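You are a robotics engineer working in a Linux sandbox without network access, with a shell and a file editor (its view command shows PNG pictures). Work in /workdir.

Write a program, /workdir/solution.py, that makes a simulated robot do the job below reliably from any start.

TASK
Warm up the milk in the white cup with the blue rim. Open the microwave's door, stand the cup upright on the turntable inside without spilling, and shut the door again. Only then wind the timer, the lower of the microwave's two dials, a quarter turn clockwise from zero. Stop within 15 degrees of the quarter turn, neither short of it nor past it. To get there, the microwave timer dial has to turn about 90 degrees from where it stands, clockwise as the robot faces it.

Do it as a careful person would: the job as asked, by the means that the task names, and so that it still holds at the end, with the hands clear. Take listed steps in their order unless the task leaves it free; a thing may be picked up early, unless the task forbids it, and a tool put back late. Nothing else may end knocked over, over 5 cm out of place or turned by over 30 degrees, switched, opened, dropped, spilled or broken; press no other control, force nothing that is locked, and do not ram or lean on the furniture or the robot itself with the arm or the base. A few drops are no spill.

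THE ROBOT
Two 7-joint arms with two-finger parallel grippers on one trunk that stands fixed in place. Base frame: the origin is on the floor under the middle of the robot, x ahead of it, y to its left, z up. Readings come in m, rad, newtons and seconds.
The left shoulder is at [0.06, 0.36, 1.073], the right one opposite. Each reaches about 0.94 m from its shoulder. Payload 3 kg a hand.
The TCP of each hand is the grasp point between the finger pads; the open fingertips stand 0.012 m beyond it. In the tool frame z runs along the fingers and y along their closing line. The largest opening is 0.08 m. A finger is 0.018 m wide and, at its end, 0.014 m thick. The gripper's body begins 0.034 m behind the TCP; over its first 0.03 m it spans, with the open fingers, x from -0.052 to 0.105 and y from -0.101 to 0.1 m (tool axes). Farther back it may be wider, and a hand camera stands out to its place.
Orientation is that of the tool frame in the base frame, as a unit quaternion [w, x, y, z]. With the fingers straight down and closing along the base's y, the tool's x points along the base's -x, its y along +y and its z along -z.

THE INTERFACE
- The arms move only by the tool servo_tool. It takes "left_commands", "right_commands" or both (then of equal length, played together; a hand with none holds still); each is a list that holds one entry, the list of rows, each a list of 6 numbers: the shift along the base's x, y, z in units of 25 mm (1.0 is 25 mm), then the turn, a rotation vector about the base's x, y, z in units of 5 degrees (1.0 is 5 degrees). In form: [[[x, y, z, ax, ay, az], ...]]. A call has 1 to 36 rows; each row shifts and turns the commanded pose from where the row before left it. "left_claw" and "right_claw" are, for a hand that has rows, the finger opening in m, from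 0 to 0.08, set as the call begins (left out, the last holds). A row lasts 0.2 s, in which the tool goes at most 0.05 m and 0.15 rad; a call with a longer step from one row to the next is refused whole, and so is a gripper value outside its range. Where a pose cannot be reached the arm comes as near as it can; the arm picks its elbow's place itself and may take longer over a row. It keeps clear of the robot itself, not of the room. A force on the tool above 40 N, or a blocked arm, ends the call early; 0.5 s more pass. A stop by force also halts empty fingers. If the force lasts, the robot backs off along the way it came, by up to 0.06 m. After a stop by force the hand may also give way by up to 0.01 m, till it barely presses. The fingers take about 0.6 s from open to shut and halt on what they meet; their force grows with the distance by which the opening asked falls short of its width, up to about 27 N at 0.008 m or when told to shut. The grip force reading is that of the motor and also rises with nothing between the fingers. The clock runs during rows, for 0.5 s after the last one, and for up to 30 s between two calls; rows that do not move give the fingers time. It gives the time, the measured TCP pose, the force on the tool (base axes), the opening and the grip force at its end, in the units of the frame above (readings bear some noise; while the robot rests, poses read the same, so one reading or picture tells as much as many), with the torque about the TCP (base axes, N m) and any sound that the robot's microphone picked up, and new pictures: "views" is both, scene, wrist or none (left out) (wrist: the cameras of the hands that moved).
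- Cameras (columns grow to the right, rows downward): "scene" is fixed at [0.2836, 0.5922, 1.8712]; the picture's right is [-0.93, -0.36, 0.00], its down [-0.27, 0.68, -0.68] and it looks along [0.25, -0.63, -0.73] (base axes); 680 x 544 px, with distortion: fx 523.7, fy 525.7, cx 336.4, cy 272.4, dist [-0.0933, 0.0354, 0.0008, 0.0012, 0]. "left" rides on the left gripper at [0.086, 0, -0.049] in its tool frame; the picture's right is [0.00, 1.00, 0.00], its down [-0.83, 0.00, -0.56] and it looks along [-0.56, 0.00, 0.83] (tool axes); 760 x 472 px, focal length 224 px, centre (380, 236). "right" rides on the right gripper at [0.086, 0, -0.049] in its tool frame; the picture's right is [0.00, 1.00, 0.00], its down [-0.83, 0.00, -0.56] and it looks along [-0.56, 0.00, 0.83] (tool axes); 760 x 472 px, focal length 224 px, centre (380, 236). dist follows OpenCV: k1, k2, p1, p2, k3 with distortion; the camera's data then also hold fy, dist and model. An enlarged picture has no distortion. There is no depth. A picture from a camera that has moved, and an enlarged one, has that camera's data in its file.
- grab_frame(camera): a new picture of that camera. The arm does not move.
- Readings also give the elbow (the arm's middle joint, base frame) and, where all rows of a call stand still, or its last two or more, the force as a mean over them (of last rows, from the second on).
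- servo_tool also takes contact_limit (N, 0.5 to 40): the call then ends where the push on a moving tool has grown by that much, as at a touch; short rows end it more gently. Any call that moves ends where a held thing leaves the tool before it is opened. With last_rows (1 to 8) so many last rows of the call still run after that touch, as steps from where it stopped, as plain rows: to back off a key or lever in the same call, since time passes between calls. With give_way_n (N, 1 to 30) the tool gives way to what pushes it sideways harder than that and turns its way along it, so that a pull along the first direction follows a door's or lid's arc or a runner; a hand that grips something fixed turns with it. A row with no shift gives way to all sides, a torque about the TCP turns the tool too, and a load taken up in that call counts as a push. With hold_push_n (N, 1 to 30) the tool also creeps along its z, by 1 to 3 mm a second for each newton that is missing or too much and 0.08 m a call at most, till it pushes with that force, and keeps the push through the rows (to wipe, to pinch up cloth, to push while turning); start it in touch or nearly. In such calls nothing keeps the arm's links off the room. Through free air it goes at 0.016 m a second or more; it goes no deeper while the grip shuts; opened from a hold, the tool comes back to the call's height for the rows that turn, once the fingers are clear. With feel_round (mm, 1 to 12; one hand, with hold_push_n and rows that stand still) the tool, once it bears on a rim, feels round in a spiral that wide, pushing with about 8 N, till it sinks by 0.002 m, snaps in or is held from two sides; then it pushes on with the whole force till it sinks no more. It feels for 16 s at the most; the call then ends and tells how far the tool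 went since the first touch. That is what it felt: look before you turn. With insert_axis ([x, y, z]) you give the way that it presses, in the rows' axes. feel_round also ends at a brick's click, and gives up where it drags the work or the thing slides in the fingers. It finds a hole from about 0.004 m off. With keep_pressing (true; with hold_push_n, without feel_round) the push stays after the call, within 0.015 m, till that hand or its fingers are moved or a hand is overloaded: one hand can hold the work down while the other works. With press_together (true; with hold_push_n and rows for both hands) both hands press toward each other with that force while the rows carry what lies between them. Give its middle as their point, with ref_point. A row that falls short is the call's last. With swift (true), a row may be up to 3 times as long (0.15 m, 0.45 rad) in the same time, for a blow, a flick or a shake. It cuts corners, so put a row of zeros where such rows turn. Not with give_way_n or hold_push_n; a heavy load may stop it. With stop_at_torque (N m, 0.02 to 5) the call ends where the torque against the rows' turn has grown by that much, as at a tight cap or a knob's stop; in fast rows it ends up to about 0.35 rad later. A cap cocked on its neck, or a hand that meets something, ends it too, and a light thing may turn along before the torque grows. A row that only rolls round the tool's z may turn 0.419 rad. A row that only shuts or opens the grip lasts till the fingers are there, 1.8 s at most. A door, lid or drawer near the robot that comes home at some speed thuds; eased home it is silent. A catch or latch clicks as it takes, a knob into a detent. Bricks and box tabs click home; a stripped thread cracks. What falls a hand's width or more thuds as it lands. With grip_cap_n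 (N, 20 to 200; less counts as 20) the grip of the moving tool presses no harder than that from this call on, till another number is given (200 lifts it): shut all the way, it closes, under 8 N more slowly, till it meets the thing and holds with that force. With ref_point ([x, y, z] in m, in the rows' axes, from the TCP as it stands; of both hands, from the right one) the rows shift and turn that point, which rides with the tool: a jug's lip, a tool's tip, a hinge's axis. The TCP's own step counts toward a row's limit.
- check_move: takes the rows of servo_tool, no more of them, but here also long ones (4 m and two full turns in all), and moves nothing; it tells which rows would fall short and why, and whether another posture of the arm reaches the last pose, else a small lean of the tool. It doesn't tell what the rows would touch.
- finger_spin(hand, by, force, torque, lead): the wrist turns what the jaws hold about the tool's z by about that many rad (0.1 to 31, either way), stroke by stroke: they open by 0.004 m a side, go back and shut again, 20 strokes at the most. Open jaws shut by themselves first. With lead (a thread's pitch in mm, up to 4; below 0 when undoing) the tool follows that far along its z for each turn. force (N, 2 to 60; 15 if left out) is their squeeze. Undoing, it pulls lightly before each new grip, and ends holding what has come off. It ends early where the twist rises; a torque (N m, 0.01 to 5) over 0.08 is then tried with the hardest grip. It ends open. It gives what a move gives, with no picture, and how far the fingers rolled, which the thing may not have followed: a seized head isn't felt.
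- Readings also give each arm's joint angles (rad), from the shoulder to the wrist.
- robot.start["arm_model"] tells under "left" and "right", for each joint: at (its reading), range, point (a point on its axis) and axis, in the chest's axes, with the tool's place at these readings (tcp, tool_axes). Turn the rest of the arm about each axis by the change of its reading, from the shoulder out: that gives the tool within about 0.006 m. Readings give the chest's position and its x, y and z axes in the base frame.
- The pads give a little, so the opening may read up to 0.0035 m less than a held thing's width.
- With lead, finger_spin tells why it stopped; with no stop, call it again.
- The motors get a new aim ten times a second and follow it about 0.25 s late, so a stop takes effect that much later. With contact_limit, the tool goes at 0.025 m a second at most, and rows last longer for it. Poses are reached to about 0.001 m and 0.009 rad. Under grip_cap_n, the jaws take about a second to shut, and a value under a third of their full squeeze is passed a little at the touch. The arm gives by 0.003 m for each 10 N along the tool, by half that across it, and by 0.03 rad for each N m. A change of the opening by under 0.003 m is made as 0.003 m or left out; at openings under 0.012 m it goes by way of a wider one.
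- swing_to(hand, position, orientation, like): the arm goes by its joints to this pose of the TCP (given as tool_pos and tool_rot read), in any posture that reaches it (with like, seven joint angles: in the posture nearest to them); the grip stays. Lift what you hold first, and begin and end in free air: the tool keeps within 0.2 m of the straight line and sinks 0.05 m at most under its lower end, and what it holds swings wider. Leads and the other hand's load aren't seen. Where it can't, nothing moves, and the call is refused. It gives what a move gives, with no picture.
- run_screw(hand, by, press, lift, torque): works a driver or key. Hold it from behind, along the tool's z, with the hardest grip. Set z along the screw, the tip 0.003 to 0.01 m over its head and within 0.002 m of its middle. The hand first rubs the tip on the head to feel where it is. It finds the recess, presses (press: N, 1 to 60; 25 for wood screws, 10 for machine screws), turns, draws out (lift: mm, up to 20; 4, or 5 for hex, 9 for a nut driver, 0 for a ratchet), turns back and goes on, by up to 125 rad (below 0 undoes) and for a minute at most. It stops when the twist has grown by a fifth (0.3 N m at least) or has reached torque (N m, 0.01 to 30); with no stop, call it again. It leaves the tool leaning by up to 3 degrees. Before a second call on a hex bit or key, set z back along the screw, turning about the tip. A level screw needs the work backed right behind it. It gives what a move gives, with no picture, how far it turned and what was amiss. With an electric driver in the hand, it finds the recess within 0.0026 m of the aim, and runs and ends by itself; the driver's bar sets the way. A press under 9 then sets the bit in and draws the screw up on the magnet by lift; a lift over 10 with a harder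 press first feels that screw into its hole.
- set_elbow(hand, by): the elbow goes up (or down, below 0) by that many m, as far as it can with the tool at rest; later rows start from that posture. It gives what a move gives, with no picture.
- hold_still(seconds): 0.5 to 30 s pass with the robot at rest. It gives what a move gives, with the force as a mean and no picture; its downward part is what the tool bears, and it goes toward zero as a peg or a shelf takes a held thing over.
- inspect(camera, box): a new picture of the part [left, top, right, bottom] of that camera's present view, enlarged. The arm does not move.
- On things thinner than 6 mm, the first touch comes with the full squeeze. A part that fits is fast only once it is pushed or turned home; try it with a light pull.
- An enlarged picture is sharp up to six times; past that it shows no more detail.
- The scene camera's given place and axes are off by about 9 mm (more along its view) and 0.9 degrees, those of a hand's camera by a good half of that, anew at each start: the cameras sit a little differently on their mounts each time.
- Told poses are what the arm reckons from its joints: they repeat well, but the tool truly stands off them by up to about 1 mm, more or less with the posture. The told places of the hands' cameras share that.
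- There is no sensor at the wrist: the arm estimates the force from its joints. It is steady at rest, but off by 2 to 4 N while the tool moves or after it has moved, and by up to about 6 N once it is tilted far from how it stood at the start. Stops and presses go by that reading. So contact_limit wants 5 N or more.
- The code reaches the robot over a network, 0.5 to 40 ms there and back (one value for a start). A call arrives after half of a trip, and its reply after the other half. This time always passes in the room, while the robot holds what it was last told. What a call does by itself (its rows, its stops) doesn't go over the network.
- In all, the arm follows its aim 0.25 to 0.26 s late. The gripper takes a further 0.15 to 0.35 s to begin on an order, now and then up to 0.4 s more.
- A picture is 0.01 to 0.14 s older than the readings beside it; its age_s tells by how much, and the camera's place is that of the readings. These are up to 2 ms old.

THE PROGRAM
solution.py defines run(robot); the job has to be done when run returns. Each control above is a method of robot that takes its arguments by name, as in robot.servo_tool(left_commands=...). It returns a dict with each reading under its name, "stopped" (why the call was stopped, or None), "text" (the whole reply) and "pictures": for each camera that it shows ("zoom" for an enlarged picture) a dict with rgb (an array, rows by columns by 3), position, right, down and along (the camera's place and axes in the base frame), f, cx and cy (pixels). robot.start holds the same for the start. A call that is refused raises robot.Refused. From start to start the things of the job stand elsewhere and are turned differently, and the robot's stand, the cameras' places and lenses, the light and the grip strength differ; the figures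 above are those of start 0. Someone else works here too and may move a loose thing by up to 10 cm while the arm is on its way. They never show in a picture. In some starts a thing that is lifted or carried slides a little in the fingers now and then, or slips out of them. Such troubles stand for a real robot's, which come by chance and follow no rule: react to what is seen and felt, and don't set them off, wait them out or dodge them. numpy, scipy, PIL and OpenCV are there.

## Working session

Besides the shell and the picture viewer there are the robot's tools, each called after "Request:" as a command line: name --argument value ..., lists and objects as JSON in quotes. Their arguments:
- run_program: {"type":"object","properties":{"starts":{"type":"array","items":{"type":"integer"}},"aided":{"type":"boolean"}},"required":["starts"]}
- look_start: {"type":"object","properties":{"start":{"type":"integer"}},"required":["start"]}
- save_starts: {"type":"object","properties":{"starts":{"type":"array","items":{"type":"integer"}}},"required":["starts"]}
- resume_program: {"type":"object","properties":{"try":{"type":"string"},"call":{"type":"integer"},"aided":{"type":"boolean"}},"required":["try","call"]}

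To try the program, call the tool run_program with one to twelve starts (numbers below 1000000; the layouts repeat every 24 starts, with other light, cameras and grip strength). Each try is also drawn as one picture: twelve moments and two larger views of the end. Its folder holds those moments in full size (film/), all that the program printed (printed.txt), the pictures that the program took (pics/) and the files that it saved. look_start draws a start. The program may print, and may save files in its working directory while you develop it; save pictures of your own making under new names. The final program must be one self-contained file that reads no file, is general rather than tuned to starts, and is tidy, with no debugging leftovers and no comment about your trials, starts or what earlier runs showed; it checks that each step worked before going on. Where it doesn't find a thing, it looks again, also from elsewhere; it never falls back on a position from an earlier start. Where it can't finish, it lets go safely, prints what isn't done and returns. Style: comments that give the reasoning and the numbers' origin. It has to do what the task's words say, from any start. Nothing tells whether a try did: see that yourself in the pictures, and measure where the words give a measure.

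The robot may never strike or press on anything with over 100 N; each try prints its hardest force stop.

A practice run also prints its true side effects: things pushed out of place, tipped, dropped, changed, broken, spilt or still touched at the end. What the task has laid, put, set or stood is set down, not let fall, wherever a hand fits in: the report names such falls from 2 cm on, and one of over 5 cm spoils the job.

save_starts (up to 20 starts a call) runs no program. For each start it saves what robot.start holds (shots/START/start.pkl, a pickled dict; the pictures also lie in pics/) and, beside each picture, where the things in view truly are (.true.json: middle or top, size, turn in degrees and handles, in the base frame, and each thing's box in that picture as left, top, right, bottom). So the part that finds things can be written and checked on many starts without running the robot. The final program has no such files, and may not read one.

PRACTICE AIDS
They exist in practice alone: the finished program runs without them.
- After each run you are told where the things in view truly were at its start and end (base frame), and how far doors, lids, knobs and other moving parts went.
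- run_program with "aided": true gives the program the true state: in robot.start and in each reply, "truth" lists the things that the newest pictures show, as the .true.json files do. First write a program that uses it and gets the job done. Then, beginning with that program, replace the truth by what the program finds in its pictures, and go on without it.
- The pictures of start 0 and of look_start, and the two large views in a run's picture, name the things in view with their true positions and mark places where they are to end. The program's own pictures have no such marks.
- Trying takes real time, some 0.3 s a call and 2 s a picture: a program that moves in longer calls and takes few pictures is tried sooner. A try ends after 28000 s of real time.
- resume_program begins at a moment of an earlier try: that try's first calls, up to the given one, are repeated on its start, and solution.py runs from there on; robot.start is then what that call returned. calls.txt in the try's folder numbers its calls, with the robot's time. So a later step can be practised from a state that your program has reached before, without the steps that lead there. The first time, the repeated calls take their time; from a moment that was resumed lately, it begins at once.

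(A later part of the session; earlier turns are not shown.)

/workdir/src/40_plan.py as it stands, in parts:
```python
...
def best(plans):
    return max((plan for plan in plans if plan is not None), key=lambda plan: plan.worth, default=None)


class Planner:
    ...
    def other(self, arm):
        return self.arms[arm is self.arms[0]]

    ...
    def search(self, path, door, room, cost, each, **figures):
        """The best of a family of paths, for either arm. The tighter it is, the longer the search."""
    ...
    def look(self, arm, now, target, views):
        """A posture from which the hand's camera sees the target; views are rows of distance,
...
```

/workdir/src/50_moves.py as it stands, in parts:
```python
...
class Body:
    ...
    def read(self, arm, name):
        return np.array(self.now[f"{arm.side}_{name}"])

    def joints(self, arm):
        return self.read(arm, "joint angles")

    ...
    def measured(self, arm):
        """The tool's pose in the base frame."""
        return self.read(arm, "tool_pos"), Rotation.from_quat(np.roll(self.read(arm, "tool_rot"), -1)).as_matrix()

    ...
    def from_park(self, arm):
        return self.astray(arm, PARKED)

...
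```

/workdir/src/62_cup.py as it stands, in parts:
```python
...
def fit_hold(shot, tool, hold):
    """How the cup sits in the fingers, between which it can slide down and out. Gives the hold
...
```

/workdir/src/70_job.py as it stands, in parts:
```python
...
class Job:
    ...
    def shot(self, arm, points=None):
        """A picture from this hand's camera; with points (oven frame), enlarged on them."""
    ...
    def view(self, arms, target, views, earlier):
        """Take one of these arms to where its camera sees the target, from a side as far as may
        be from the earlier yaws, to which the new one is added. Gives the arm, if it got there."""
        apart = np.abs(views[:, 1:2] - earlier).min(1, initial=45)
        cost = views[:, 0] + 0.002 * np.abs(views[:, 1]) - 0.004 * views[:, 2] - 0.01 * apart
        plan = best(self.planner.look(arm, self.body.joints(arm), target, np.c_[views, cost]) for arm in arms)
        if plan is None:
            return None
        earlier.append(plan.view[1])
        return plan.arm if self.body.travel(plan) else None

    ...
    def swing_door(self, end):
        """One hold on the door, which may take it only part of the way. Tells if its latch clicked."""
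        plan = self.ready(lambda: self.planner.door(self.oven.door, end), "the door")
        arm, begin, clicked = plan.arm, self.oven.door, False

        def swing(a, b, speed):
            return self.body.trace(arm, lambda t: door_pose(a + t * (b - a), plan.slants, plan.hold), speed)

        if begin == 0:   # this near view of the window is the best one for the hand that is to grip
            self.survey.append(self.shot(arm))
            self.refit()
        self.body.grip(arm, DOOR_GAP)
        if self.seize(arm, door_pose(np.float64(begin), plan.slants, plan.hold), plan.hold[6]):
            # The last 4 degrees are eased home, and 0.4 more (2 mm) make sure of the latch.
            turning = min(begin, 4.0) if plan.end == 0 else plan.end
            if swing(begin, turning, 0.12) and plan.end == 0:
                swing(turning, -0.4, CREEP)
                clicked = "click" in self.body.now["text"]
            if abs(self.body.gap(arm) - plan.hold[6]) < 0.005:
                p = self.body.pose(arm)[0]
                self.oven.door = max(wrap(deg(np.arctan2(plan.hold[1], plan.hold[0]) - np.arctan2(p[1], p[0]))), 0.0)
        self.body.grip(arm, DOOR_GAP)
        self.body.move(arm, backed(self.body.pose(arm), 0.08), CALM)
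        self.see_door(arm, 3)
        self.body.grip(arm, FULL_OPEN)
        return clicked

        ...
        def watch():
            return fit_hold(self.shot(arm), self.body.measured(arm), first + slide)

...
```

```bash
cd /workdir; cut -c1-200 runs/011_start0/log.txt | sed 's/np.float64//g; s/array//g' | grep -v "play 6 .*gap 0.0[78]"
```

```text
refit [1. 1.] [0.6968 0.2114 0.    ] -0.38 (([ 2.7, -6.3,  0. ,  2.1, -6.6,  0. ,  3.6, -7.8,  0. ]), (-0.38))
      reach right  t 5.4 [-1.152 -0.351 -0.037  2.002 -0.01   1.695 -0.288] astray 0.005 cpu 0.0
      reach left  t 9.8 [ 0.25   0.562  1.075  1.73  -1.611  1.792 -1.045] astray 0.004 cpu 0.0
   view left [(30.0)]
refit [1. 1. 1.] [0.6936 0.2181 0.0001] -0.02 (([1.5, 0.1, 0.1, 1.5, 0.1, 0.1, 1.5, 0. , 0.1]), (-0.02))
      reach left  t 13.6 [ 0.592 -0.211  0.251  2.635 -2.274  0.929 -0.483] astray 0.002 cpu 0.0
   view left [(30.0), (-10.0)]
refit [1. 1. 1. 1.] [ 0.6939  0.2186 -0.0002] -0.23 (([ 0.7,  0.8, -0.2,  0.3,  0.6, -0.2,  1.2, -0.1, -0.2]), (-0.23))
      reach left  t 20.6 [-1.159 -0.351 -0.033  2.002 -0.007  1.698 -0.288] astray 0.004 cpu 0.0
      reach right  t 26.7 [ 0.436 -0.23   0.4    2.41  -1.639  0.721 -1.016] astray 0.001 cpu 0.0
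   view right [(0.0)]
refit [1. 1. 1. 1. 1.] [ 0.6938  0.2184 -0.0002] -0.18 (([ 0.8,  0.5, -0.2,  0.5,  0.4, -0.2,  1.2, -0.2, -0.2]), (-0.18))
      reach right  t 29.8 [ 1.164  0.457 -0.049  1.66  -1.281  1.531 -1.957] astray 0.003 cpu 0.0
   view right [(0.0), (-50.0)]
refit [1. 1. 1. 1. 1. 1.] [ 0.6938  0.2181 -0.0003] -0.17 (([ 0.9,  0.2, -0.3,  0.6,  0.1, -0.3,  1.3, -0.4, -0.3]), (-0.17))
refit [1. 1. 1. 1. 1. 1.] [ 0.6938  0.2181 -0.0003] -0.17 (([ 0.9,  0.2, -0.3,  0.6,  0.1, -0.3,  1.3, -0.4, -0.3]), (-0.17))
plan door left room 0.96 hold=[ -0.037  -0.317   1.069   0.     55.    180.      0.012] slants=[  0. -15.] end=99.0 cpu 0.5
      reach right  t 40.1 [-1.154 -0.353 -0.037  2.002 -0.01   1.698 -0.283] astray 0.005 cpu 0.5
      reach left  t 49.6 [ 1.515  0.384 -0.864  1.726 -0.18   0.702  0.866] astray 0.006 cpu 0.6
refit [1. 1. 1. 1. 1. 1. 1.] [ 0.6942  0.2182 -0.0004] -0.27 (([ 0.7,  0.3, -0.4,  0.3,  0.2, -0.4,  1.3, -0.7, -0.4]), (-0.27))
      play 6 t 52.0 left [-0.0837 -0.3169  1.1347] F [1.6, -0.6, -1.7] T [0.05, 0.11, 0.19] gap 0.0461 0.1  
      play 26 t 57.7 left [-0.0378 -0.3163  1.07  ] F [0.1, -2.6, -0.8] T [0.21, -0.02, 0.25] gap 0.0461 0.1  
      play 6 t 60.0 left [-0.0379 -0.3172  1.0695] F [1.9, -5.1, -1.2] T [0.24, 0.16, 0.25] gap 0.012 27.0  
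      play 20 t 64.5 left [-0.2727 -0.1688  1.0689] F [-2.1, -2.8, 0.5] T [-0.17, 0.09, 0.35] gap 0.0125 27.7  
      play 19 t 68.8 left [-0.3082  0.0868  1.0685] F [-3.0, 0.6, 0.2] T [0.01, 0.09, 0.49] gap 0.0141 26.5  
      play 6 t 71.1 left [-0.3076  0.0864  1.0694] F [-1.0, -1.5, -0.5] T [-0.07, 0.08, -0.04] gap 0.0461 0.0  
      play 8 t 73.2 left [-0.2894  0.1283  1.1348] F [-0.7, -1.0, 1.9] T [0.06, 0.02, -0.01] gap 0.0461 0.0  
   door seen 98.8 share 0.45 true 99.4
door now 99.0 t 75.3
      reach left  t 79.6 [ 0.653 -0.154 -0.206  2.079 -1.424  0.185 -1.679] astray 0.002 cpu 0.0
   view left [(-15.0)]
   cup seen [ 0.0835 -0.2711  1.13  ] share 0.68 err [-1.4 -1.6] elev 41 dist 0.28 n 18696 true head -172 tilt 0 # 11
   cup seen [ 0.083  -0.2693  1.13  ] share 1.00 err [-1.9  0.2] elev 41 dist 0.28 n 441 true head -172 tilt 0 # 12
      reach left  t 84.8 [ 0.532  0.644  0.73   1.148 -1.585  1.662 -1.44 ] astray 0.001 cpu 0.0
   view left [(-15.0), (30.0)]
   cup seen [ 0.0833 -0.27    1.13  ] share 0.97 err [-1.6 -0.5] elev 38 dist 0.25 n 18696 true head -172 tilt 0 # 13
   cup seen [ 0.0835 -0.2696  1.13  ] share 1.00 err [-1.4 -0. ] elev 38 dist 0.25 n 441 true head -172 tilt 0 # 14
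found (([ 0.0833, -0.2694,  1.13  ]), (-172.0)) true (([ 0.0849, -0.2695,  1.1304]), -172, 0)
plan carry NONE
plan stage right room 1.41 hold=[ 52.    180.      0.053   0.   ] yaw=-40.0 end=50.0 cpu 0.8
      reach left  t 95.0 [-1.15  -0.349 -0.042  2.    -0.009  1.7   -0.29 ] astray 0.005 cpu 0.4
      reach right  t 102.4 [ 0.745  0.648 -0.173  0.812 -0.538  1.518  1.3  ] astray 0.004 cpu 0.5
      play 2 t 103.4 right [ 0.0279 -0.223   1.2539] F [2.9, 1.2, -0.8] T [0.12, 0.08, -0.41] gap 0.08 0.0  
   cup seen [ 0.0823 -0.2679  1.13  ] share 1.00 err [-2.6  1.7] elev 16 dist 0.17 n 441 true head -172 tilt 0 # 15
      play 3 t 104.5 right [ 0.0362 -0.2299  1.2343] F [1.6, 1.1, 0.9] T [0.14, 0.1, -0.23] gap 0.08 0.0  
   cup seen [ 0.0842 -0.2686  1.13  ] share 0.80 err [-0.7  0.9] elev 10 dist 0.15 n 441 true head -172 tilt 0 # 16
      play 4 t 105.9 right [ 0.055  -0.2462  1.2133] F [2.2, 0.9, 1.5] T [0.12, 0.19, -0.33] gap 0.08 0.1  
   cup seen [ 0.067  -0.2664  1.13  ] share 0.30 err [-17.9   3.1] elev 3 dist 0.11 n 441 true head -172 tilt 0 # 17
      play 5 t 107.5 right [ 0.0828 -0.2699  1.1823] F [1.1, 1.6, 0.1] T [0.05, -0.02, -0.18] gap 0.08 0.1  
   cup seen [ 0.0812 -0.269   1.13  ] share 0.30 err [-3.8  0.6] elev -16 dist 0.09 n 441 true head -172 tilt 0 # 18
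      play 6 t 109.7 right [ 0.0824 -0.2698  1.1828] F [2.3, 1.0, 0.8] T [0.08, 0.15, -0.24] gap 0.067 26.6  
take True
   hold [53.8 -2.8] share 0.38 true [52.4  1.2] tilt 1 foot [ 0.084  -0.2698  1.1304] # 19
      play 2 t 110.8 right [ 0.0831 -0.2697  1.188 ] F [0.9, 0.3, -3.2] T [0.13, -0.04, -0.28] gap 0.067 27.1  
   hold [54.6 -6.7] share 0.25 true [52.6  1.5] tilt 1 foot [ 0.085  -0.2698  1.1354] # 20
      play 13 t 113.9 right [ 0.0828 -0.27    1.1829] F [1.7, 1.3, 0.7] T [0.18, 0.13, -0.19] gap 0.067 26.9 STOP stopped in row 12 (right hand): the force on the tool changed by as much as was asked;
      play 5 t 117.5 right [ 0.0552 -0.2456  1.2138] F [2.3, 1.3, 0.1] T [0.12, 0.1, -0.29] gap 0.08 0.0  
      play 4 t 118.8 right [ 0.0363 -0.2297  1.2334] F [2.1, -0.7, -0.4] T [0.35, 0.05, -0.2] gap 0.08 0.1  
      play 3 t 119.9 right [ 0.0273 -0.2232  1.2541] F [1.9, -0.9, 0.7] T [0.41, 0.02, -0.23] gap 0.08 0.0  
move_cup False t 119.9
      reach right  t 129.2 [-1.152 -0.347 -0.037  1.997 -0.012  1.703 -0.288] astray 0.005 cpu 0.5
      reach left  t 134.7 [-0.89  -0.602  1.307  2.077 -0.358  0.204 -2.124] astray 0.008 cpu 0.0
   view left [(0.0)]
   cup seen [ 0.0834 -0.2704  1.13  ] share 0.80 err [-1.5 -0.6] elev 43 dist 0.27 n 18696 true head -173 tilt 0 # 21
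   cup seen [ 0.0834 -0.2697  1.13  ] share 1.00 err [-1.5  0.1] elev 43 dist 0.27 n 441 true head -173 tilt 0 # 22
      reach left  t 140.4 [-1.161 -0.354 -0.033  2.005 -0.007  1.695 -0.291] astray 0.004 cpu 0.0
      reach right  t 145.8 [ 0.106 -0.194  0.154  2.147  1.501  0.494  1.468] astray 0.001 cpu 0.0
   view right [(0.0), (45.0)]
   cup seen [ 0.0841 -0.2696  1.13  ] share 1.00 err [-0.8  0.2] elev 38 dist 0.24 n 18696 true head -173 tilt 0 # 23
   cup seen [ 0.0842 -0.2695  1.13  ] share 1.00 err [-0.7  0.3] elev 38 dist 0.24 n 441 true head -173 tilt 0 # 24
found (([ 0.0838, -0.2696,  1.13  ]), (-172.0)) true (([ 0.085 , -0.2698,  1.1304]), -173, 0)
plan carry NONE
plan stage right room 1.41 hold=[ 52.    180.      0.053   0.   ] yaw=-40.0 end=50.0 cpu 0.8
      reach right  t 156.3 [ 1.203  1.086 -1.618  0.819  0.681  1.539  0.92 ] astray 0.007 cpu 0.3
      play 2 t 157.2 right [ 0.0277 -0.2229  1.2541] F [0.8, 0.8, 0.5] T [0.14, -0.03, -0.18] gap 0.08 0.0  
   cup seen [ 0.0826 -0.2681  1.13  ] share 1.00 err [-2.3  1.7] elev 16 dist 0.17 n 441 true head -173 tilt 0 # 25
      play 3 t 158.4 right [ 0.0366 -0.2302  1.2345] F [0.2, 2.9, 0.4] T [-0.1, -0.08, -0.15] gap 0.08 0.0  
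   cup seen [ 0.0822 -0.2666  1.13  ] share 0.78 err [-2.7  3.2] elev 10 dist 0.15 n 441 true head -173 tilt 0 # 26
      play 4 t 159.8 right [ 0.0559 -0.2458  1.2139] F [0.4, 3.2, -1.9] T [-0.14, -0.13, -0.34] gap 0.08 0.0  
   cup seen [ 0.0869 -0.2681  1.13  ] share 0.38 err [2.  1.7] elev 3 dist 0.13 n 441 true head -173 tilt 0 # 27
      play 5 t 161.4 right [ 0.0836 -0.2692  1.1827] F [0.2, 1.5, 1.2] T [0.03, 0.03, -0.09] gap 0.08 0.0  
   cup seen [ 0.0816 -0.2701  1.13  ] share 0.35 err [-3.3 -0.3] elev -15 dist 0.09 n 441 true head -173 tilt 0 # 28
      play 6 t 163.6 right [ 0.0836 -0.2693  1.1826] F [-0.6, 0.3, 1.0] T [0.13, -0.02, -0.04] gap 0.067 27.5  
take True
   hold [53.7 -3.2] share 0.33 true [52.2  1.4] tilt 0 foot [ 0.085  -0.2698  1.1304] # 29
      play 2 t 164.6 right [ 0.0839 -0.2695  1.1882] F [1.3, 0.7, -3.6] T [0.02, -0.05, -0.21] gap 0.067 27.5  
   hold [54.8 -6.6] share 0.35 true [52.8  1.8] tilt 0 foot [ 0.086  -0.2698  1.1354] # 30
      play 13 t 167.6 right [ 0.0835 -0.2691  1.1828] F [2.7, 0.8, -0.2] T [0.04, 0.05, -0.27] gap 0.067 27.1 STOP stopped in row 12 (right hand): the force on the tool changed by as much as was asked
      play 5 t 171.0 right [ 0.0553 -0.2453  1.2141] F [3.5, 1.7, -1.4] T [0.01, 0.06, -0.44] gap 0.08 0.0  
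      play 4 t 172.3 right [ 0.0368 -0.2297  1.2345] F [0.4, 0.2, -1.3] T [0.11, -0.11, -0.29] gap 0.08 0.0  
      play 3 t 173.4 right [ 0.028  -0.2227  1.2547] F [2.0, 0.4, 0.0] T [0.28, 0.0, -0.33] gap 0.08 0.1  
move_cup False t 173.4
      reach right  t 184.8 [-1.155 -0.353 -0.037  2.004 -0.01   1.696 -0.29 ] astray 0.005 cpu 0.7
      reach left  t 189.8 [ 0.04  -0.094  0.593  1.972 -1.306  0.576 -1.564] astray 0.003 cpu 0.0
   view left [(0.0)]
   cup seen [ 0.084 -0.269  1.13 ] share 0.72 err [-0.9  0.8] elev 43 dist 0.27 n 18696 true head -173 tilt 0 # 31
   cup seen [ 0.0838 -0.2692  1.13  ] share 1.00 err [-1.2  0.6] elev 43 dist 0.27 n 441 true head -173 tilt 0 # 32
      reach left  t 194.3 [-1.155 -0.354 -0.035  2.004 -0.009  1.7   -0.286] astray 0.005 cpu 0.0
      reach right  t 199.8 [ 0.283 -0.335 -0.058  2.217  1.316  0.515  1.62 ] astray 0.002 cpu 0.0
   view right [(0.0), (45.0)]
   cup seen [ 0.0839 -0.2683  1.13  ] share 1.00 err [-1.   1.5] elev 39 dist 0.30 n 18696 true head -173 tilt 0 # 33
   cup seen [ 0.0854 -0.2685  1.13  ] share 1.00 err [0.5 1.3] elev 39 dist 0.30 n 441 true head -173 tilt 0 # 34
found (([ 0.0846, -0.2689,  1.13  ]), (-172.0)) true (([ 0.085 , -0.2698,  1.1304]), -173, 0)
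plan carry NONE
plan stage right room 1.41 hold=[ 52.    180.      0.053   0.   ] yaw=-40.0 end=50.0 cpu 0.9
      reach right  t 207.0 [ 0.689  0.642 -0.059  0.812 -0.609  1.529  1.319] astray 0.004 cpu 0.5
      play 2 t 208.0 right [ 0.0278 -0.2226  1.2544] F [1.3, 2.3, 3.1] T [0.1, 0.19, -0.27] gap 0.08 0.1  
   cup seen [ 0.0827 -0.2683  1.13  ] share 0.97 err [-2.3  1.5] elev 16 dist 0.17 n 441 true head -173 tilt 0 # 35
      play 3 t 209.2 right [ 0.0367 -0.23    1.2348] F [1.7, -0.4, 1.0] T [0.22, 0.19, -0.15] gap 0.08 0.0  
   cup seen [ 0.0868 -0.2706  1.13  ] share 0.78 err [ 1.8 -0.8] elev 10 dist 0.16 n 441 true head -173 tilt 0 # 36
      play 4 t 211.3 right [ 0.0567 -0.2454  1.2131] F [1.7, 0.7, 0.8] T [0.1, 0.07, -0.25] gap 0.08 0.0  
   cup seen [ 0.0774 -0.2709  1.13  ] share 0.25 err [-7.6 -1. ] elev 2 dist 0.12 n 441 true head -173 tilt 0 # 37
      play 5 t 212.9 right [ 0.0853 -0.2687  1.1828] F [1.1, 2.2, 0.6] T [0.11, -0.03, -0.27] gap 0.08 0.0  
   cup seen [ 0.0822 -0.2708  1.13  ] share 0.38 err [-2.7 -1. ] elev -15 dist 0.09 n 441 true head -173 tilt 0 # 38
      play 6 t 215.1 right [ 0.0851 -0.2688  1.1827] F [1.0, 1.9, 0.3] T [0.15, -0.05, -0.27] gap 0.067 27.4  
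take True
   hold [54.7 -7.5] share 0.25 true [52.3  0.7] tilt 0 foot [ 0.086  -0.2688  1.1304] # 39
      play 2 t 216.1 right [ 0.0852 -0.2683  1.1886] F [2.0, 1.1, -1.0] T [0.14, 0.0, -0.31] gap 0.067 26.9  
   hold [54.  -6.9] share 0.25 true [52.2  0.3] tilt 0 foot [ 0.0859 -0.2678  1.1364] # 40
      play 13 t 219.3 right [ 0.0847 -0.2691  1.1826] F [2.2, 0.4, 1.2] T [0.17, 0.09, -0.17] gap 0.067 26.9 STOP stopped in row 12 (right hand): the force on the tool changed by as much as was asked;
      play 5 t 222.9 right [ 0.0566 -0.2446  1.2131] F [2.8, 1.3, -1.4] T [0.04, -0.01, -0.23] gap 0.08 0.2  
      play 4 t 224.2 right [ 0.0377 -0.2294  1.2335] F [1.7, 1.5, 0.9] T [0.19, -0.05, -0.19] gap 0.08 0.1  
      play 3 t 225.3 right [ 0.0286 -0.2216  1.2531] F [2.7, 0.7, -0.5] T [0.24, 0.01, -0.34] gap 0.08 0.2  
move_cup False t 225.3
      reach right  t 234.7 [ 0.805  0.445  0.164  1.257 -1.269  1.45  -1.487] astray 0.003 cpu 0.7
   view right [(-30.0)]
   cup seen [ 0.0841 -0.2697  1.13  ] share 1.00 err [-0.9 -0.9] elev 39 dist 0.28 n 18696 true head -173 tilt 0 # 41
   cup seen [ 0.0839 -0.269   1.13  ] share 1.00 err [-1.1 -0.2] elev 39 dist 0.28 n 441 true head -173 tilt 0 # 42
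      reach right  t 238.5 [ 0.314 -0.202  0.012  2.161 -1.632  0.059 -1.484] astray 0.001 cpu 0.0
   view right [(-30.0), (15.0)]
   cup seen [ 0.0826 -0.2696  1.13  ] share 1.00 err [-2.3 -0.8] elev 38 dist 0.24 n 18696 true head -173 tilt 0 # 43
   cup seen [ 0.0844 -0.2689  1.13  ] share 1.00 err [-0.6 -0.1] elev 38 dist 0.24 n 441 true head -173 tilt 0 # 44
found (([ 0.0841, -0.269 ,  1.13  ]), (-172.0)) true (([ 0.085 , -0.2688,  1.1304]), -173, 0)
plan carry NONE
plan stage right room 1.18 hold=[45.     0.     0.053  0.003] yaw=-40.0 end=50.0 cpu 0.9
      reach right  t 246.5 [ 0.377  0.639  0.567  0.927 -1.11   1.593 -1.663] astray 0.002 cpu 0.4
      play 2 t 247.4 right [ 0.026  -0.22    1.2539] F [1.5, 1.2, -0.9] T [0.13, 0.11, -0.33] gap 0.08 0.0  
   cup seen [ 0.0836 -0.2688  1.13  ] share 0.97 err [-1.4  0. ] elev 73 dist 0.16 n 441 true head -173 tilt 0 # 45
      play 3 t 248.6 right [ 0.0346 -0.2279  1.2344] F [2.3, 1.9, -0.2] T [0.14, 0.15, -0.36] gap 0.08 0.2  
   cup seen [ 0.0837 -0.2685  1.13  ] share 0.97 err [-1.3  0.3] elev 75 dist 0.14 n 441 true head -173 tilt 0 # 46
      play 4 t 250.0 right [ 0.0534 -0.2437  1.2137] F [1.5, 0.2, 0.7] T [0.21, 0.11, -0.17] gap 0.08 0.0  
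   cup seen [ 0.0836 -0.2685  1.13  ] share 1.00 err [-1.4  0.3] elev 84 dist 0.11 n 441 true head -173 tilt 0 # 47
   cup seen [ 0.084 -0.269  1.13 ] share 0.97 err [-1.  -0.2] elev 73 dist 0.08 n 441 true head -173 tilt 0 # 48
      play 6 t 254.2 right [ 0.0817 -0.2667  1.1823] F [2.0, 1.3, -1.4] T [-0.03, -0.01, -0.35] gap 0.0669 26.9  
take True
   hold [53.   3.4] share 0.97 true [51.9  4.7] tilt 0 foot [ 0.086  -0.2688  1.1304] # 49
      play 2 t 255.2 right [ 0.0823 -0.2672  1.1878] F [1.7, 1.7, -2.0] T [0.04, 0.06, -0.36] gap 0.0669 26.7  
   hold [53.3  3.4] share 0.97 true [52.4  3.9] tilt 0 foot [ 0.086  -0.2688  1.1354] # 50
      play 2 t 256.4 right [ 0.082  -0.2672  1.1884] F [0.8, 1.6, -3.8] T [-0.05, -0.08, -0.3] gap 0.0669 26.8  
   hold [53.2  3. ] share 0.97 true [52.   4.8] tilt 0 foot [ 0.086  -0.2698  1.1364] # 51
      play 21 t 261.4 right [ 0.0826 -0.2442  1.1912] F [3.2, 1.5, -2.8] T [0.19, 0.01, -0.13] gap 0.0669 26.7  
      play 20 t 265.9 right [ 0.083  -0.2224  1.1926] F [-0.3, 1.4, -3.2] T [0.08, -0.19, -0.2] gap 0.0669 26.8  
   hold [53.1  3.6] share 0.97 true [52.2  3.9] tilt 0 foot [ 0.0849 -0.2189  1.1404] # 52
      play 18 t 269.6 right [ 0.0834 -0.2225  1.1826] F [2.0, -0.5, -0.2] T [0.19, 0.06, 0.13] gap 0.0669 26.7 STOP stopped in row 15 (right hand): the force on the tool changed by as much as was aske
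      play 5 t 273.2 right [ 0.0596 -0.2503  1.2133] F [1.1, 1.3, -1.1] T [0.01, -0.04, -0.15] gap 0.0798 0.0  
      play 4 t 274.5 right [ 0.0442 -0.2692  1.2345] F [2.8, 0.1, 0.0] T [0.04, 0.2, -0.02] gap 0.0798 0.1  
      play 3 t 275.6 right [ 0.0367 -0.2779  1.2537] F [0.0, 0.3, -2.0] T [0.26, -0.2, -0.18] gap 0.0798 0.1  
move_cup False t 275.6
      reach right  t 278.8 [-0.644 -0.375  1.072  2.269  0.038 -0.105 -2.826] astray 0.003 cpu 0.0
   view right [(15.0)]
   cup seen [ 0.0866 -0.2219  1.13  ] share 1.00 err [ 1.7 -3. ] elev 43 dist 0.26 n 18696 true head -83 tilt 0 # 53
   cup seen [ 0.086  -0.2201  1.13  ] share 1.00 err [ 1.1 -1.2] elev 43 dist 0.26 n 441 true head -83 tilt 0 # 54
      reach right  t 282.2 [-1.44  -0.634  2.007  1.442 -0.637  1.07  -1.613] astray 0.005 cpu 0.0
   view right [(15.0), (-30.0)]
   cup seen [ 0.0856 -0.2204  1.13  ] share 1.00 err [ 0.7 -1.5] elev 38 dist 0.24 n 18696 true head -83 tilt 0 # 55
   cup seen [ 0.0841 -0.2192  1.13  ] share 1.00 err [-0.8 -0.3] elev 38 dist 0.24 n 441 true head -83 tilt 0 # 56
found (([ 0.0851, -0.2196,  1.13  ]), (-82.0)) true (([ 0.0849, -0.2189,  1.1304]), -83, 0)
plan carry right room 0.99 hold=[18.     0.     0.046  0.006] yaw=-30.0 spot=[ 0.18  -0.181  0.912] spot_yaw=-10.0 gate_yaw=-10.0 cpu 1.0
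      reach right  t 290.2 [ 0.051  0.737  1.194  1.358 -1.92   1.693 -1.443] astray 0.003 cpu 0.0
      play 2 t 291.2 right [-0.0025 -0.1692  1.2432] F [3.9, 3.7, 1.7] T [0.24, 0.12, -0.7] gap 0.0798 0.1  
   cup seen [ 0.0852 -0.2204  1.13  ] share 0.97 err [ 0.3 -1.5] elev 51 dist 0.19 n 441 true head -83 tilt 0 # 57
      play 7 t 293.2 right [ 0.0098 -0.1767  1.1827] F [2.9, 2.9, 0.4] T [0.19, -0.1, -0.45] gap 0.0798 0.1  
   cup seen [ 0.0849 -0.2204  1.13  ] share 1.00 err [ 0.  -1.5] elev 40 dist 0.13 n 441 true head -83 tilt 0 # 58
      play 4 t 294.6 right [ 0.0382 -0.1925  1.1802] F [3.6, 3.1, 0.8] T [0.25, 0.05, -0.58] gap 0.0798 0.1  
   cup seen [ 0.0857 -0.2204  1.13  ] share 1.00 err [ 0.8 -1.5] elev 49 dist 0.11 n 441 true head -83 tilt 0 # 59
   cup seen [ 0.0852 -0.2203  1.13  ] share 1.00 err [ 0.3 -1.4] elev 75 dist 0.08 n 441 true head -83 tilt 0 # 60
      play 6 t 298.6 right [ 0.0794 -0.2168  1.1762] F [4.3, 1.8, -0.2] T [0.21, 0.02, -0.47] gap 0.0669 27.3  
take True
   hold [46.8  7.1] share 0.97 true [45.8  5.8] tilt 0 foot [ 0.0849 -0.2189  1.1304] # 61
      play 2 t 299.6 right [ 0.0796 -0.2159  1.1817] F [3.9, 2.2, -1.3] T [0.24, 0.15, -0.53] gap 0.0669 26.9  
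   hold [46.7  6.7] share 1.00 true [46.3  6.4] tilt 0 foot [ 0.0859 -0.2179  1.1354] # 62
      play 2 t 300.6 right [ 0.0796 -0.216   1.1815] F [3.9, 2.3, -1.2] T [0.24, 0.16, -0.54] gap 0.0669 27.1  
   hold [46.7  6.8] share 1.00 true [46.1  6.4] tilt 0 foot [ 0.0859 -0.2179  1.1354] # 63
      play 10 t 303.3 right [ 0.0784 -0.2204  1.1856] F [2.2, 1.8, -2.9] T [0.24, -0.08, -0.33] gap 0.0669 26.9  
   hold [46.6  7.1] share 0.97 true [46.2  6.1] tilt 0 foot [ 0.0846 -0.2205  1.1394] # 64
      play 14 t 306.9 right [-0.0673 -0.2203  1.1854] F [3.4, 1.9, -2.8] T [0.3, -0.02, -0.36] gap 0.0669 27.1  
   hold [47.   7.1] share 1.00 true [46.   5.7] tilt 0 foot [-0.0614 -0.2202  1.1394] # 65
      play 19 t 311.5 right [-0.0666 -0.2203  0.9702] F [3.8, 1.9, -2.5] T [0.19, 0.09, -0.38] gap 0.0669 27.0  
   hold [47.4  7. ] share 0.97 true [45.8  6. ] tilt 0 foot [-0.0604 -0.2202  0.9244] # 66
      play 14 t 315.0 right [ 0.0288 -0.1963  0.9698] F [1.9, 1.3, -4.9] T [0.18, -0.39, -0.27] gap 0.0669 26.4  
   hold [47.2  6.9] share 0.80 true [45.4  6.6] tilt 0 foot [ 0.0355 -0.1967  0.9244] # 67
      play 14 t 318.4 right [ 0.1241 -0.1715  0.9702] F [2.6, 1.9, -4.9] T [0.16, -0.42, -0.37] gap 0.0669 27.0  
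   hold [46.5  7.2] share 0.85 true [45.8  6.1] tilt 0 foot [ 0.1303 -0.1713  0.9244] # 68
      play 8 t 320.7 right [ 0.173  -0.1803  0.969 ] F [4.3, 2.3, -3.9] T [0.17, -0.18, -0.44] gap 0.0669 26.7  
   hold [46.8  7.1] share 0.82 true [45.6  6.3] tilt 0 foot [ 0.1794 -0.1801  0.9234] # 69
      play 20 t 324.6 right [ 0.1734 -0.1802  0.9583] F [2.0, 0.2, -0.4] T [0.26, 0.05, -0.2] gap 0.0669 27.0 STOP stopped in row 16 (right hand): the force on the tool changed by as much as was asked
      play 2 t 327.6 right [ 0.1729 -0.18    0.9692] F [3.8, 1.3, -0.1] T [0.29, 0.07, -0.38] gap 0.0798 0.1  
   cup seen [ 0.1795 -0.182   0.912 ] share 0.72 err [ 0.1 -1.9] elev 51 dist 0.11 n 7200 true head -63 tilt 0 # 70
   cup seen [ 0.18   -0.1816  0.912 ] share 1.00 err [ 0.6 -1.5] elev 51 dist 0.11 n 441 true head -63 tilt 0 # 71
      play 10 t 332.0 right [ 0.0286 -0.1957  0.9699] F [5.5, 1.4, 0.1] T [0.26, 0.15, -0.33] gap 0.0798 0.1  
      play 10 t 334.5 right [-0.0672 -0.22    0.9704] F [3.2, 2.2, -2.5] T [0.22, -0.1, -0.46] gap 0.0798 0.1  
      play 19 t 338.8 right [-0.0674 -0.22    1.1851] F [3.1, 2.0, -0.9] T [0.16, 0.07, -0.37] gap 0.0798 0.1  
move_cup True t 338.8
plan door left room 1.50 hold=[ -0.037  -0.317   1.069   0.     55.    180.      0.012] slants=[-15. -15.] end=0.0 cpu 0.3
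      reach right  t 344.6 [-1.164 -0.349 -0.031  2.    -0.005  1.7   -0.29 ] astray 0.004 cpu 0.5
      reach left  t 350.2 [-0.421 -0.456  0.148  2.368  0.513  1.656 -2.365] astray 0.002 cpu 0.0
      play 6 t 352.4 left [-0.289   0.1283  1.1345] F [-1.8, 0.0, 1.2] T [-0.11, 0.14, 0.13] gap 0.0461 0.0  
      play 26 t 358.1 left [-0.3075  0.0873  1.0695] F [-2.3, -0.6, 1.8] T [0.01, -0.02, 0.22] gap 0.0461 0.1  
      play 6 t 360.2 left [-0.3082  0.0871  1.0695] F [-5.6, 1.6, 1.8] T [-0.12, 0.09, 0.41] gap 0.0142 26.8  
      play 35 t 367.7 left [-0.0594 -0.3129  1.0692] F [-0.4, 0.1, -1.0] T [-0.07, 0.12, 0.65] gap 0.0141 27.1  
      play 9 t 370.0 left [-0.0392 -0.3162  1.0691] F [-9.8, 4.6, -0.6] T [0.01, 0.15, 0.4] gap 0.0141 26.7  ['heard: click']
      play 6 t 372.5 left [-0.0393 -0.3161  1.0691] F [1.9, -1.8, -0.8] T [0.09, 0.23, 0.15] gap 0.0458 0.1  
      play 8 t 374.6 left [-0.0798 -0.3051  1.1348] F [3.0, -0.7, -1.2] T [0.09, 0.26, 0.04] gap 0.0458 0.1  
   door seen -0.3 share 0.80 true 0.0
door now 0.0 t 376.9
plan dial left room 1.40 pitch=0.0 begin=-26.0 cpu 0.2
      reach left  t 387.0 [ 0.92   0.731  0.063  1.67  -2.07   1.201 -0.208] astray 0.002 cpu 0.7
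      play 6 t 389.1 left [-0.089  -0.4015  0.9572] F [5.1, -2.4, -0.6] T [-0.04, 0.03, 0.34] gap 0.0558 0.1  
   dial seen 0.0 contrast 2.75 true 0.0
      play 2 t 390.3 left [-0.0895 -0.4017  0.957 ] F [4.9, -1.2, -1.0] T [0.03, 0.04, 0.19] gap 0.0558 0.0  
      play 23 t 395.4 left [-0.0189 -0.4012  0.9572] F [3.3, -1.7, -0.2] T [-0.09, -0.01, 0.31] gap 0.0558 0.1  
      play 6 t 397.6 left [-0.0191 -0.4016  0.9576] F [3.9, -4.5, 0.9] T [-0.08, 0.0, 0.26] gap 0.0389 26.6  
      play 23 t 402.6 left [-0.0191 -0.4016  0.9576] F [4.5, -1.5, -0.3] T [-0.07, -0.03, 0.3] gap 0.0389 26.9  
      play 6 t 404.8 left [-0.0191 -0.4016  0.9576] F [4.3, -2.0, -0.8] T [-0.08, -0.06, 0.35] gap 0.0558 0.0  
      play 7 t 406.7 left [-0.089  -0.4013  0.9573] F [5.0, -1.5, -0.6] T [-0.03, -0.01, 0.27] gap 0.0558 0.1  
   dial seen 48.0 contrast 6.69 true 47.8
      play 13 t 409.9 left [-0.089  -0.4017  0.957 ] F [4.8, -0.6, -1.8] T [-0.14, -0.17, 0.18] gap 0.0558 0.1  
      play 23 t 415.0 left [-0.0192 -0.4005  0.9569] F [5.3, -0.1, -0.1] T [-0.17, 0.03, 0.14] gap 0.0558 0.0  
      play 6 t 417.1 left [-0.019  -0.402   0.9572] F [6.1, -2.3, -0.6] T [-0.17, 0.07, 0.09] gap 0.039 27.1  
      play 22 t 422.0 left [-0.019  -0.4015  0.9572] F [3.5, -3.3, -0.8] T [-0.15, -0.03, 0.51] gap 0.039 26.7  
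      play 6 t 424.1 left [-0.0191 -0.4015  0.9572] F [3.6, -3.2, -1.2] T [-0.15, -0.04, 0.48] gap 0.056 0.0  
      play 7 t 426.1 left [-0.0896 -0.4009  0.9568] F [5.1, -3.1, -1.6] T [-0.03, -0.04, 0.42] gap 0.056 0.1  
   dial seen 91.0 contrast 6.53 true 90.9
      reach left  t 435.5 [-1.154 -0.353 -0.038  2.    -0.007  1.698 -0.286] astray 0.005 cpu 0.4
The milk is in the microwave, the door is shut and the timer is wound.
```

View /workdir/runs/011_start15/film.png

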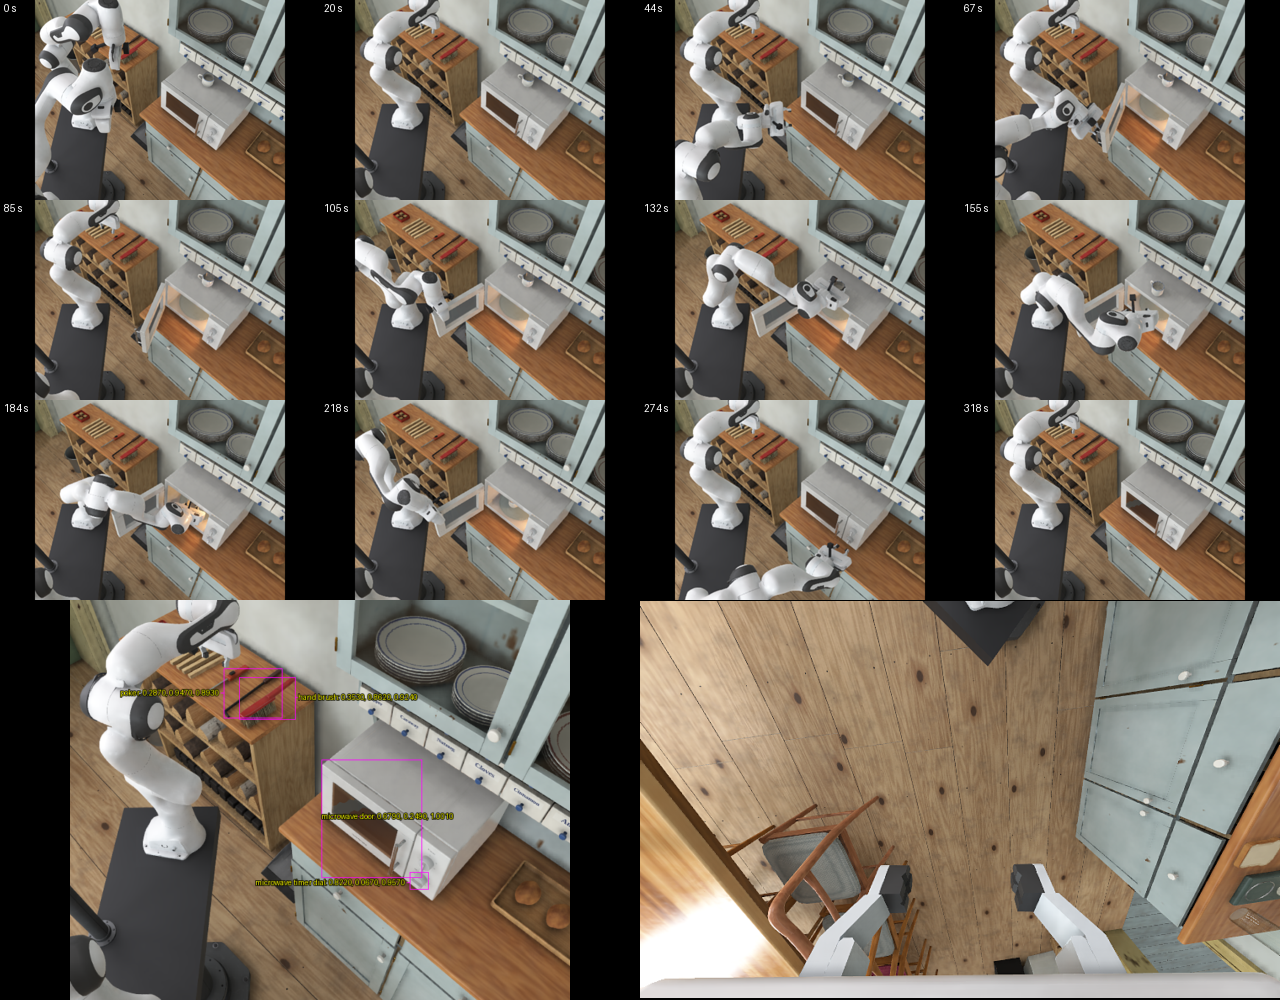

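```bash
cd /workdir; python - <<'EOF'
p='src/70_job.py'; s=open(p).read()
s=s.replace('''        def watch(expected):
            return fit_hold(self.shot(arm), self.body.measured(arm), expected)
''','''        def watch(expected):
            if plan.hold[1] == 180:   # the camera is under the rim, and only the fingers tell of the cup
                return expected, 1.0
            return fit_hold(self.shot(arm), self.body.measured(arm), expected)
''')
s=s.replace('''        plan = best(self.planner.look(arm, self.body.joints(arm), target, np.c_[views, cost]) for arm in arms)
''','''        folding = {arm: 0.3 * self.body.from_park(self.planner.other(arm)) for arm in arms}
        plan = best(self.planner.look(arm, self.body.joints(arm), target, np.c_[views, cost + folding[arm]]) for arm in arms)
''')
open(p,'w').write(s)
EOF
sh dev/build_log.sh; python -c "import solution"
cat > dev/sum.py <<'EOF'
import sys,glob,re,numpy as np
for d in sorted(sum((glob.glob('/workdir/runs/'+a) for a in sys.argv[1:]),[]),key=lambda x:(x.split('/')[-1][:3],int(x.split('start')[-1]))):
    try: L=open(d+'/log.txt').read().replace('np.float64','').replace('array','').split('\n')
    except Exception: continue
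    F=[(np.linalg.norm(eval(m.group(1))),i) for i,x in enumerate(L) if (m:=re.search(r' F (\[.*?\])',x))]
    ref=[x for x in L if x.startswith('refit')]
    e=re.search(r'\(\(\[(.*?)\]\), \((.*?)\)',ref[-1]) if ref else None
    es='oven %.1fmm %s'%(np.abs(eval(e.group(1))).max(),e.group(2)) if e else ''
    plans=' '.join(x.split()[1][:2]+':'+(x.split()[2][0].upper()+x.split()[4] if 'NONE' not in x else '-') for x in L if x.startswith('plan'))
    ts=[m.group(1) for x in L if (m:=re.search(r' t ([\d.]+)',x))]
    print(d.split('/')[-1],es,'Fmax %.0f'%max(F)[0] if F else '','t',ts[-1] if ts else '',plans)
    for x in L:
        if any(k in x for k in ('FAILED','NOT THERE','left the tool','Stopped','Error','take False','folded')): print('      ',x.strip()[:150])
        if x.startswith('found'):
            v=[float(t) for t in re.findall(r'-?\d+\.?\d*',x)]
            if len(v)>=8 and (np.hypot(v[0]-v[4],v[1]-v[5])>.003 or abs((v[3]-v[7]+180)%360-180)>6): print('      ',x[:150])
EOF
```

```text
(no output)
```

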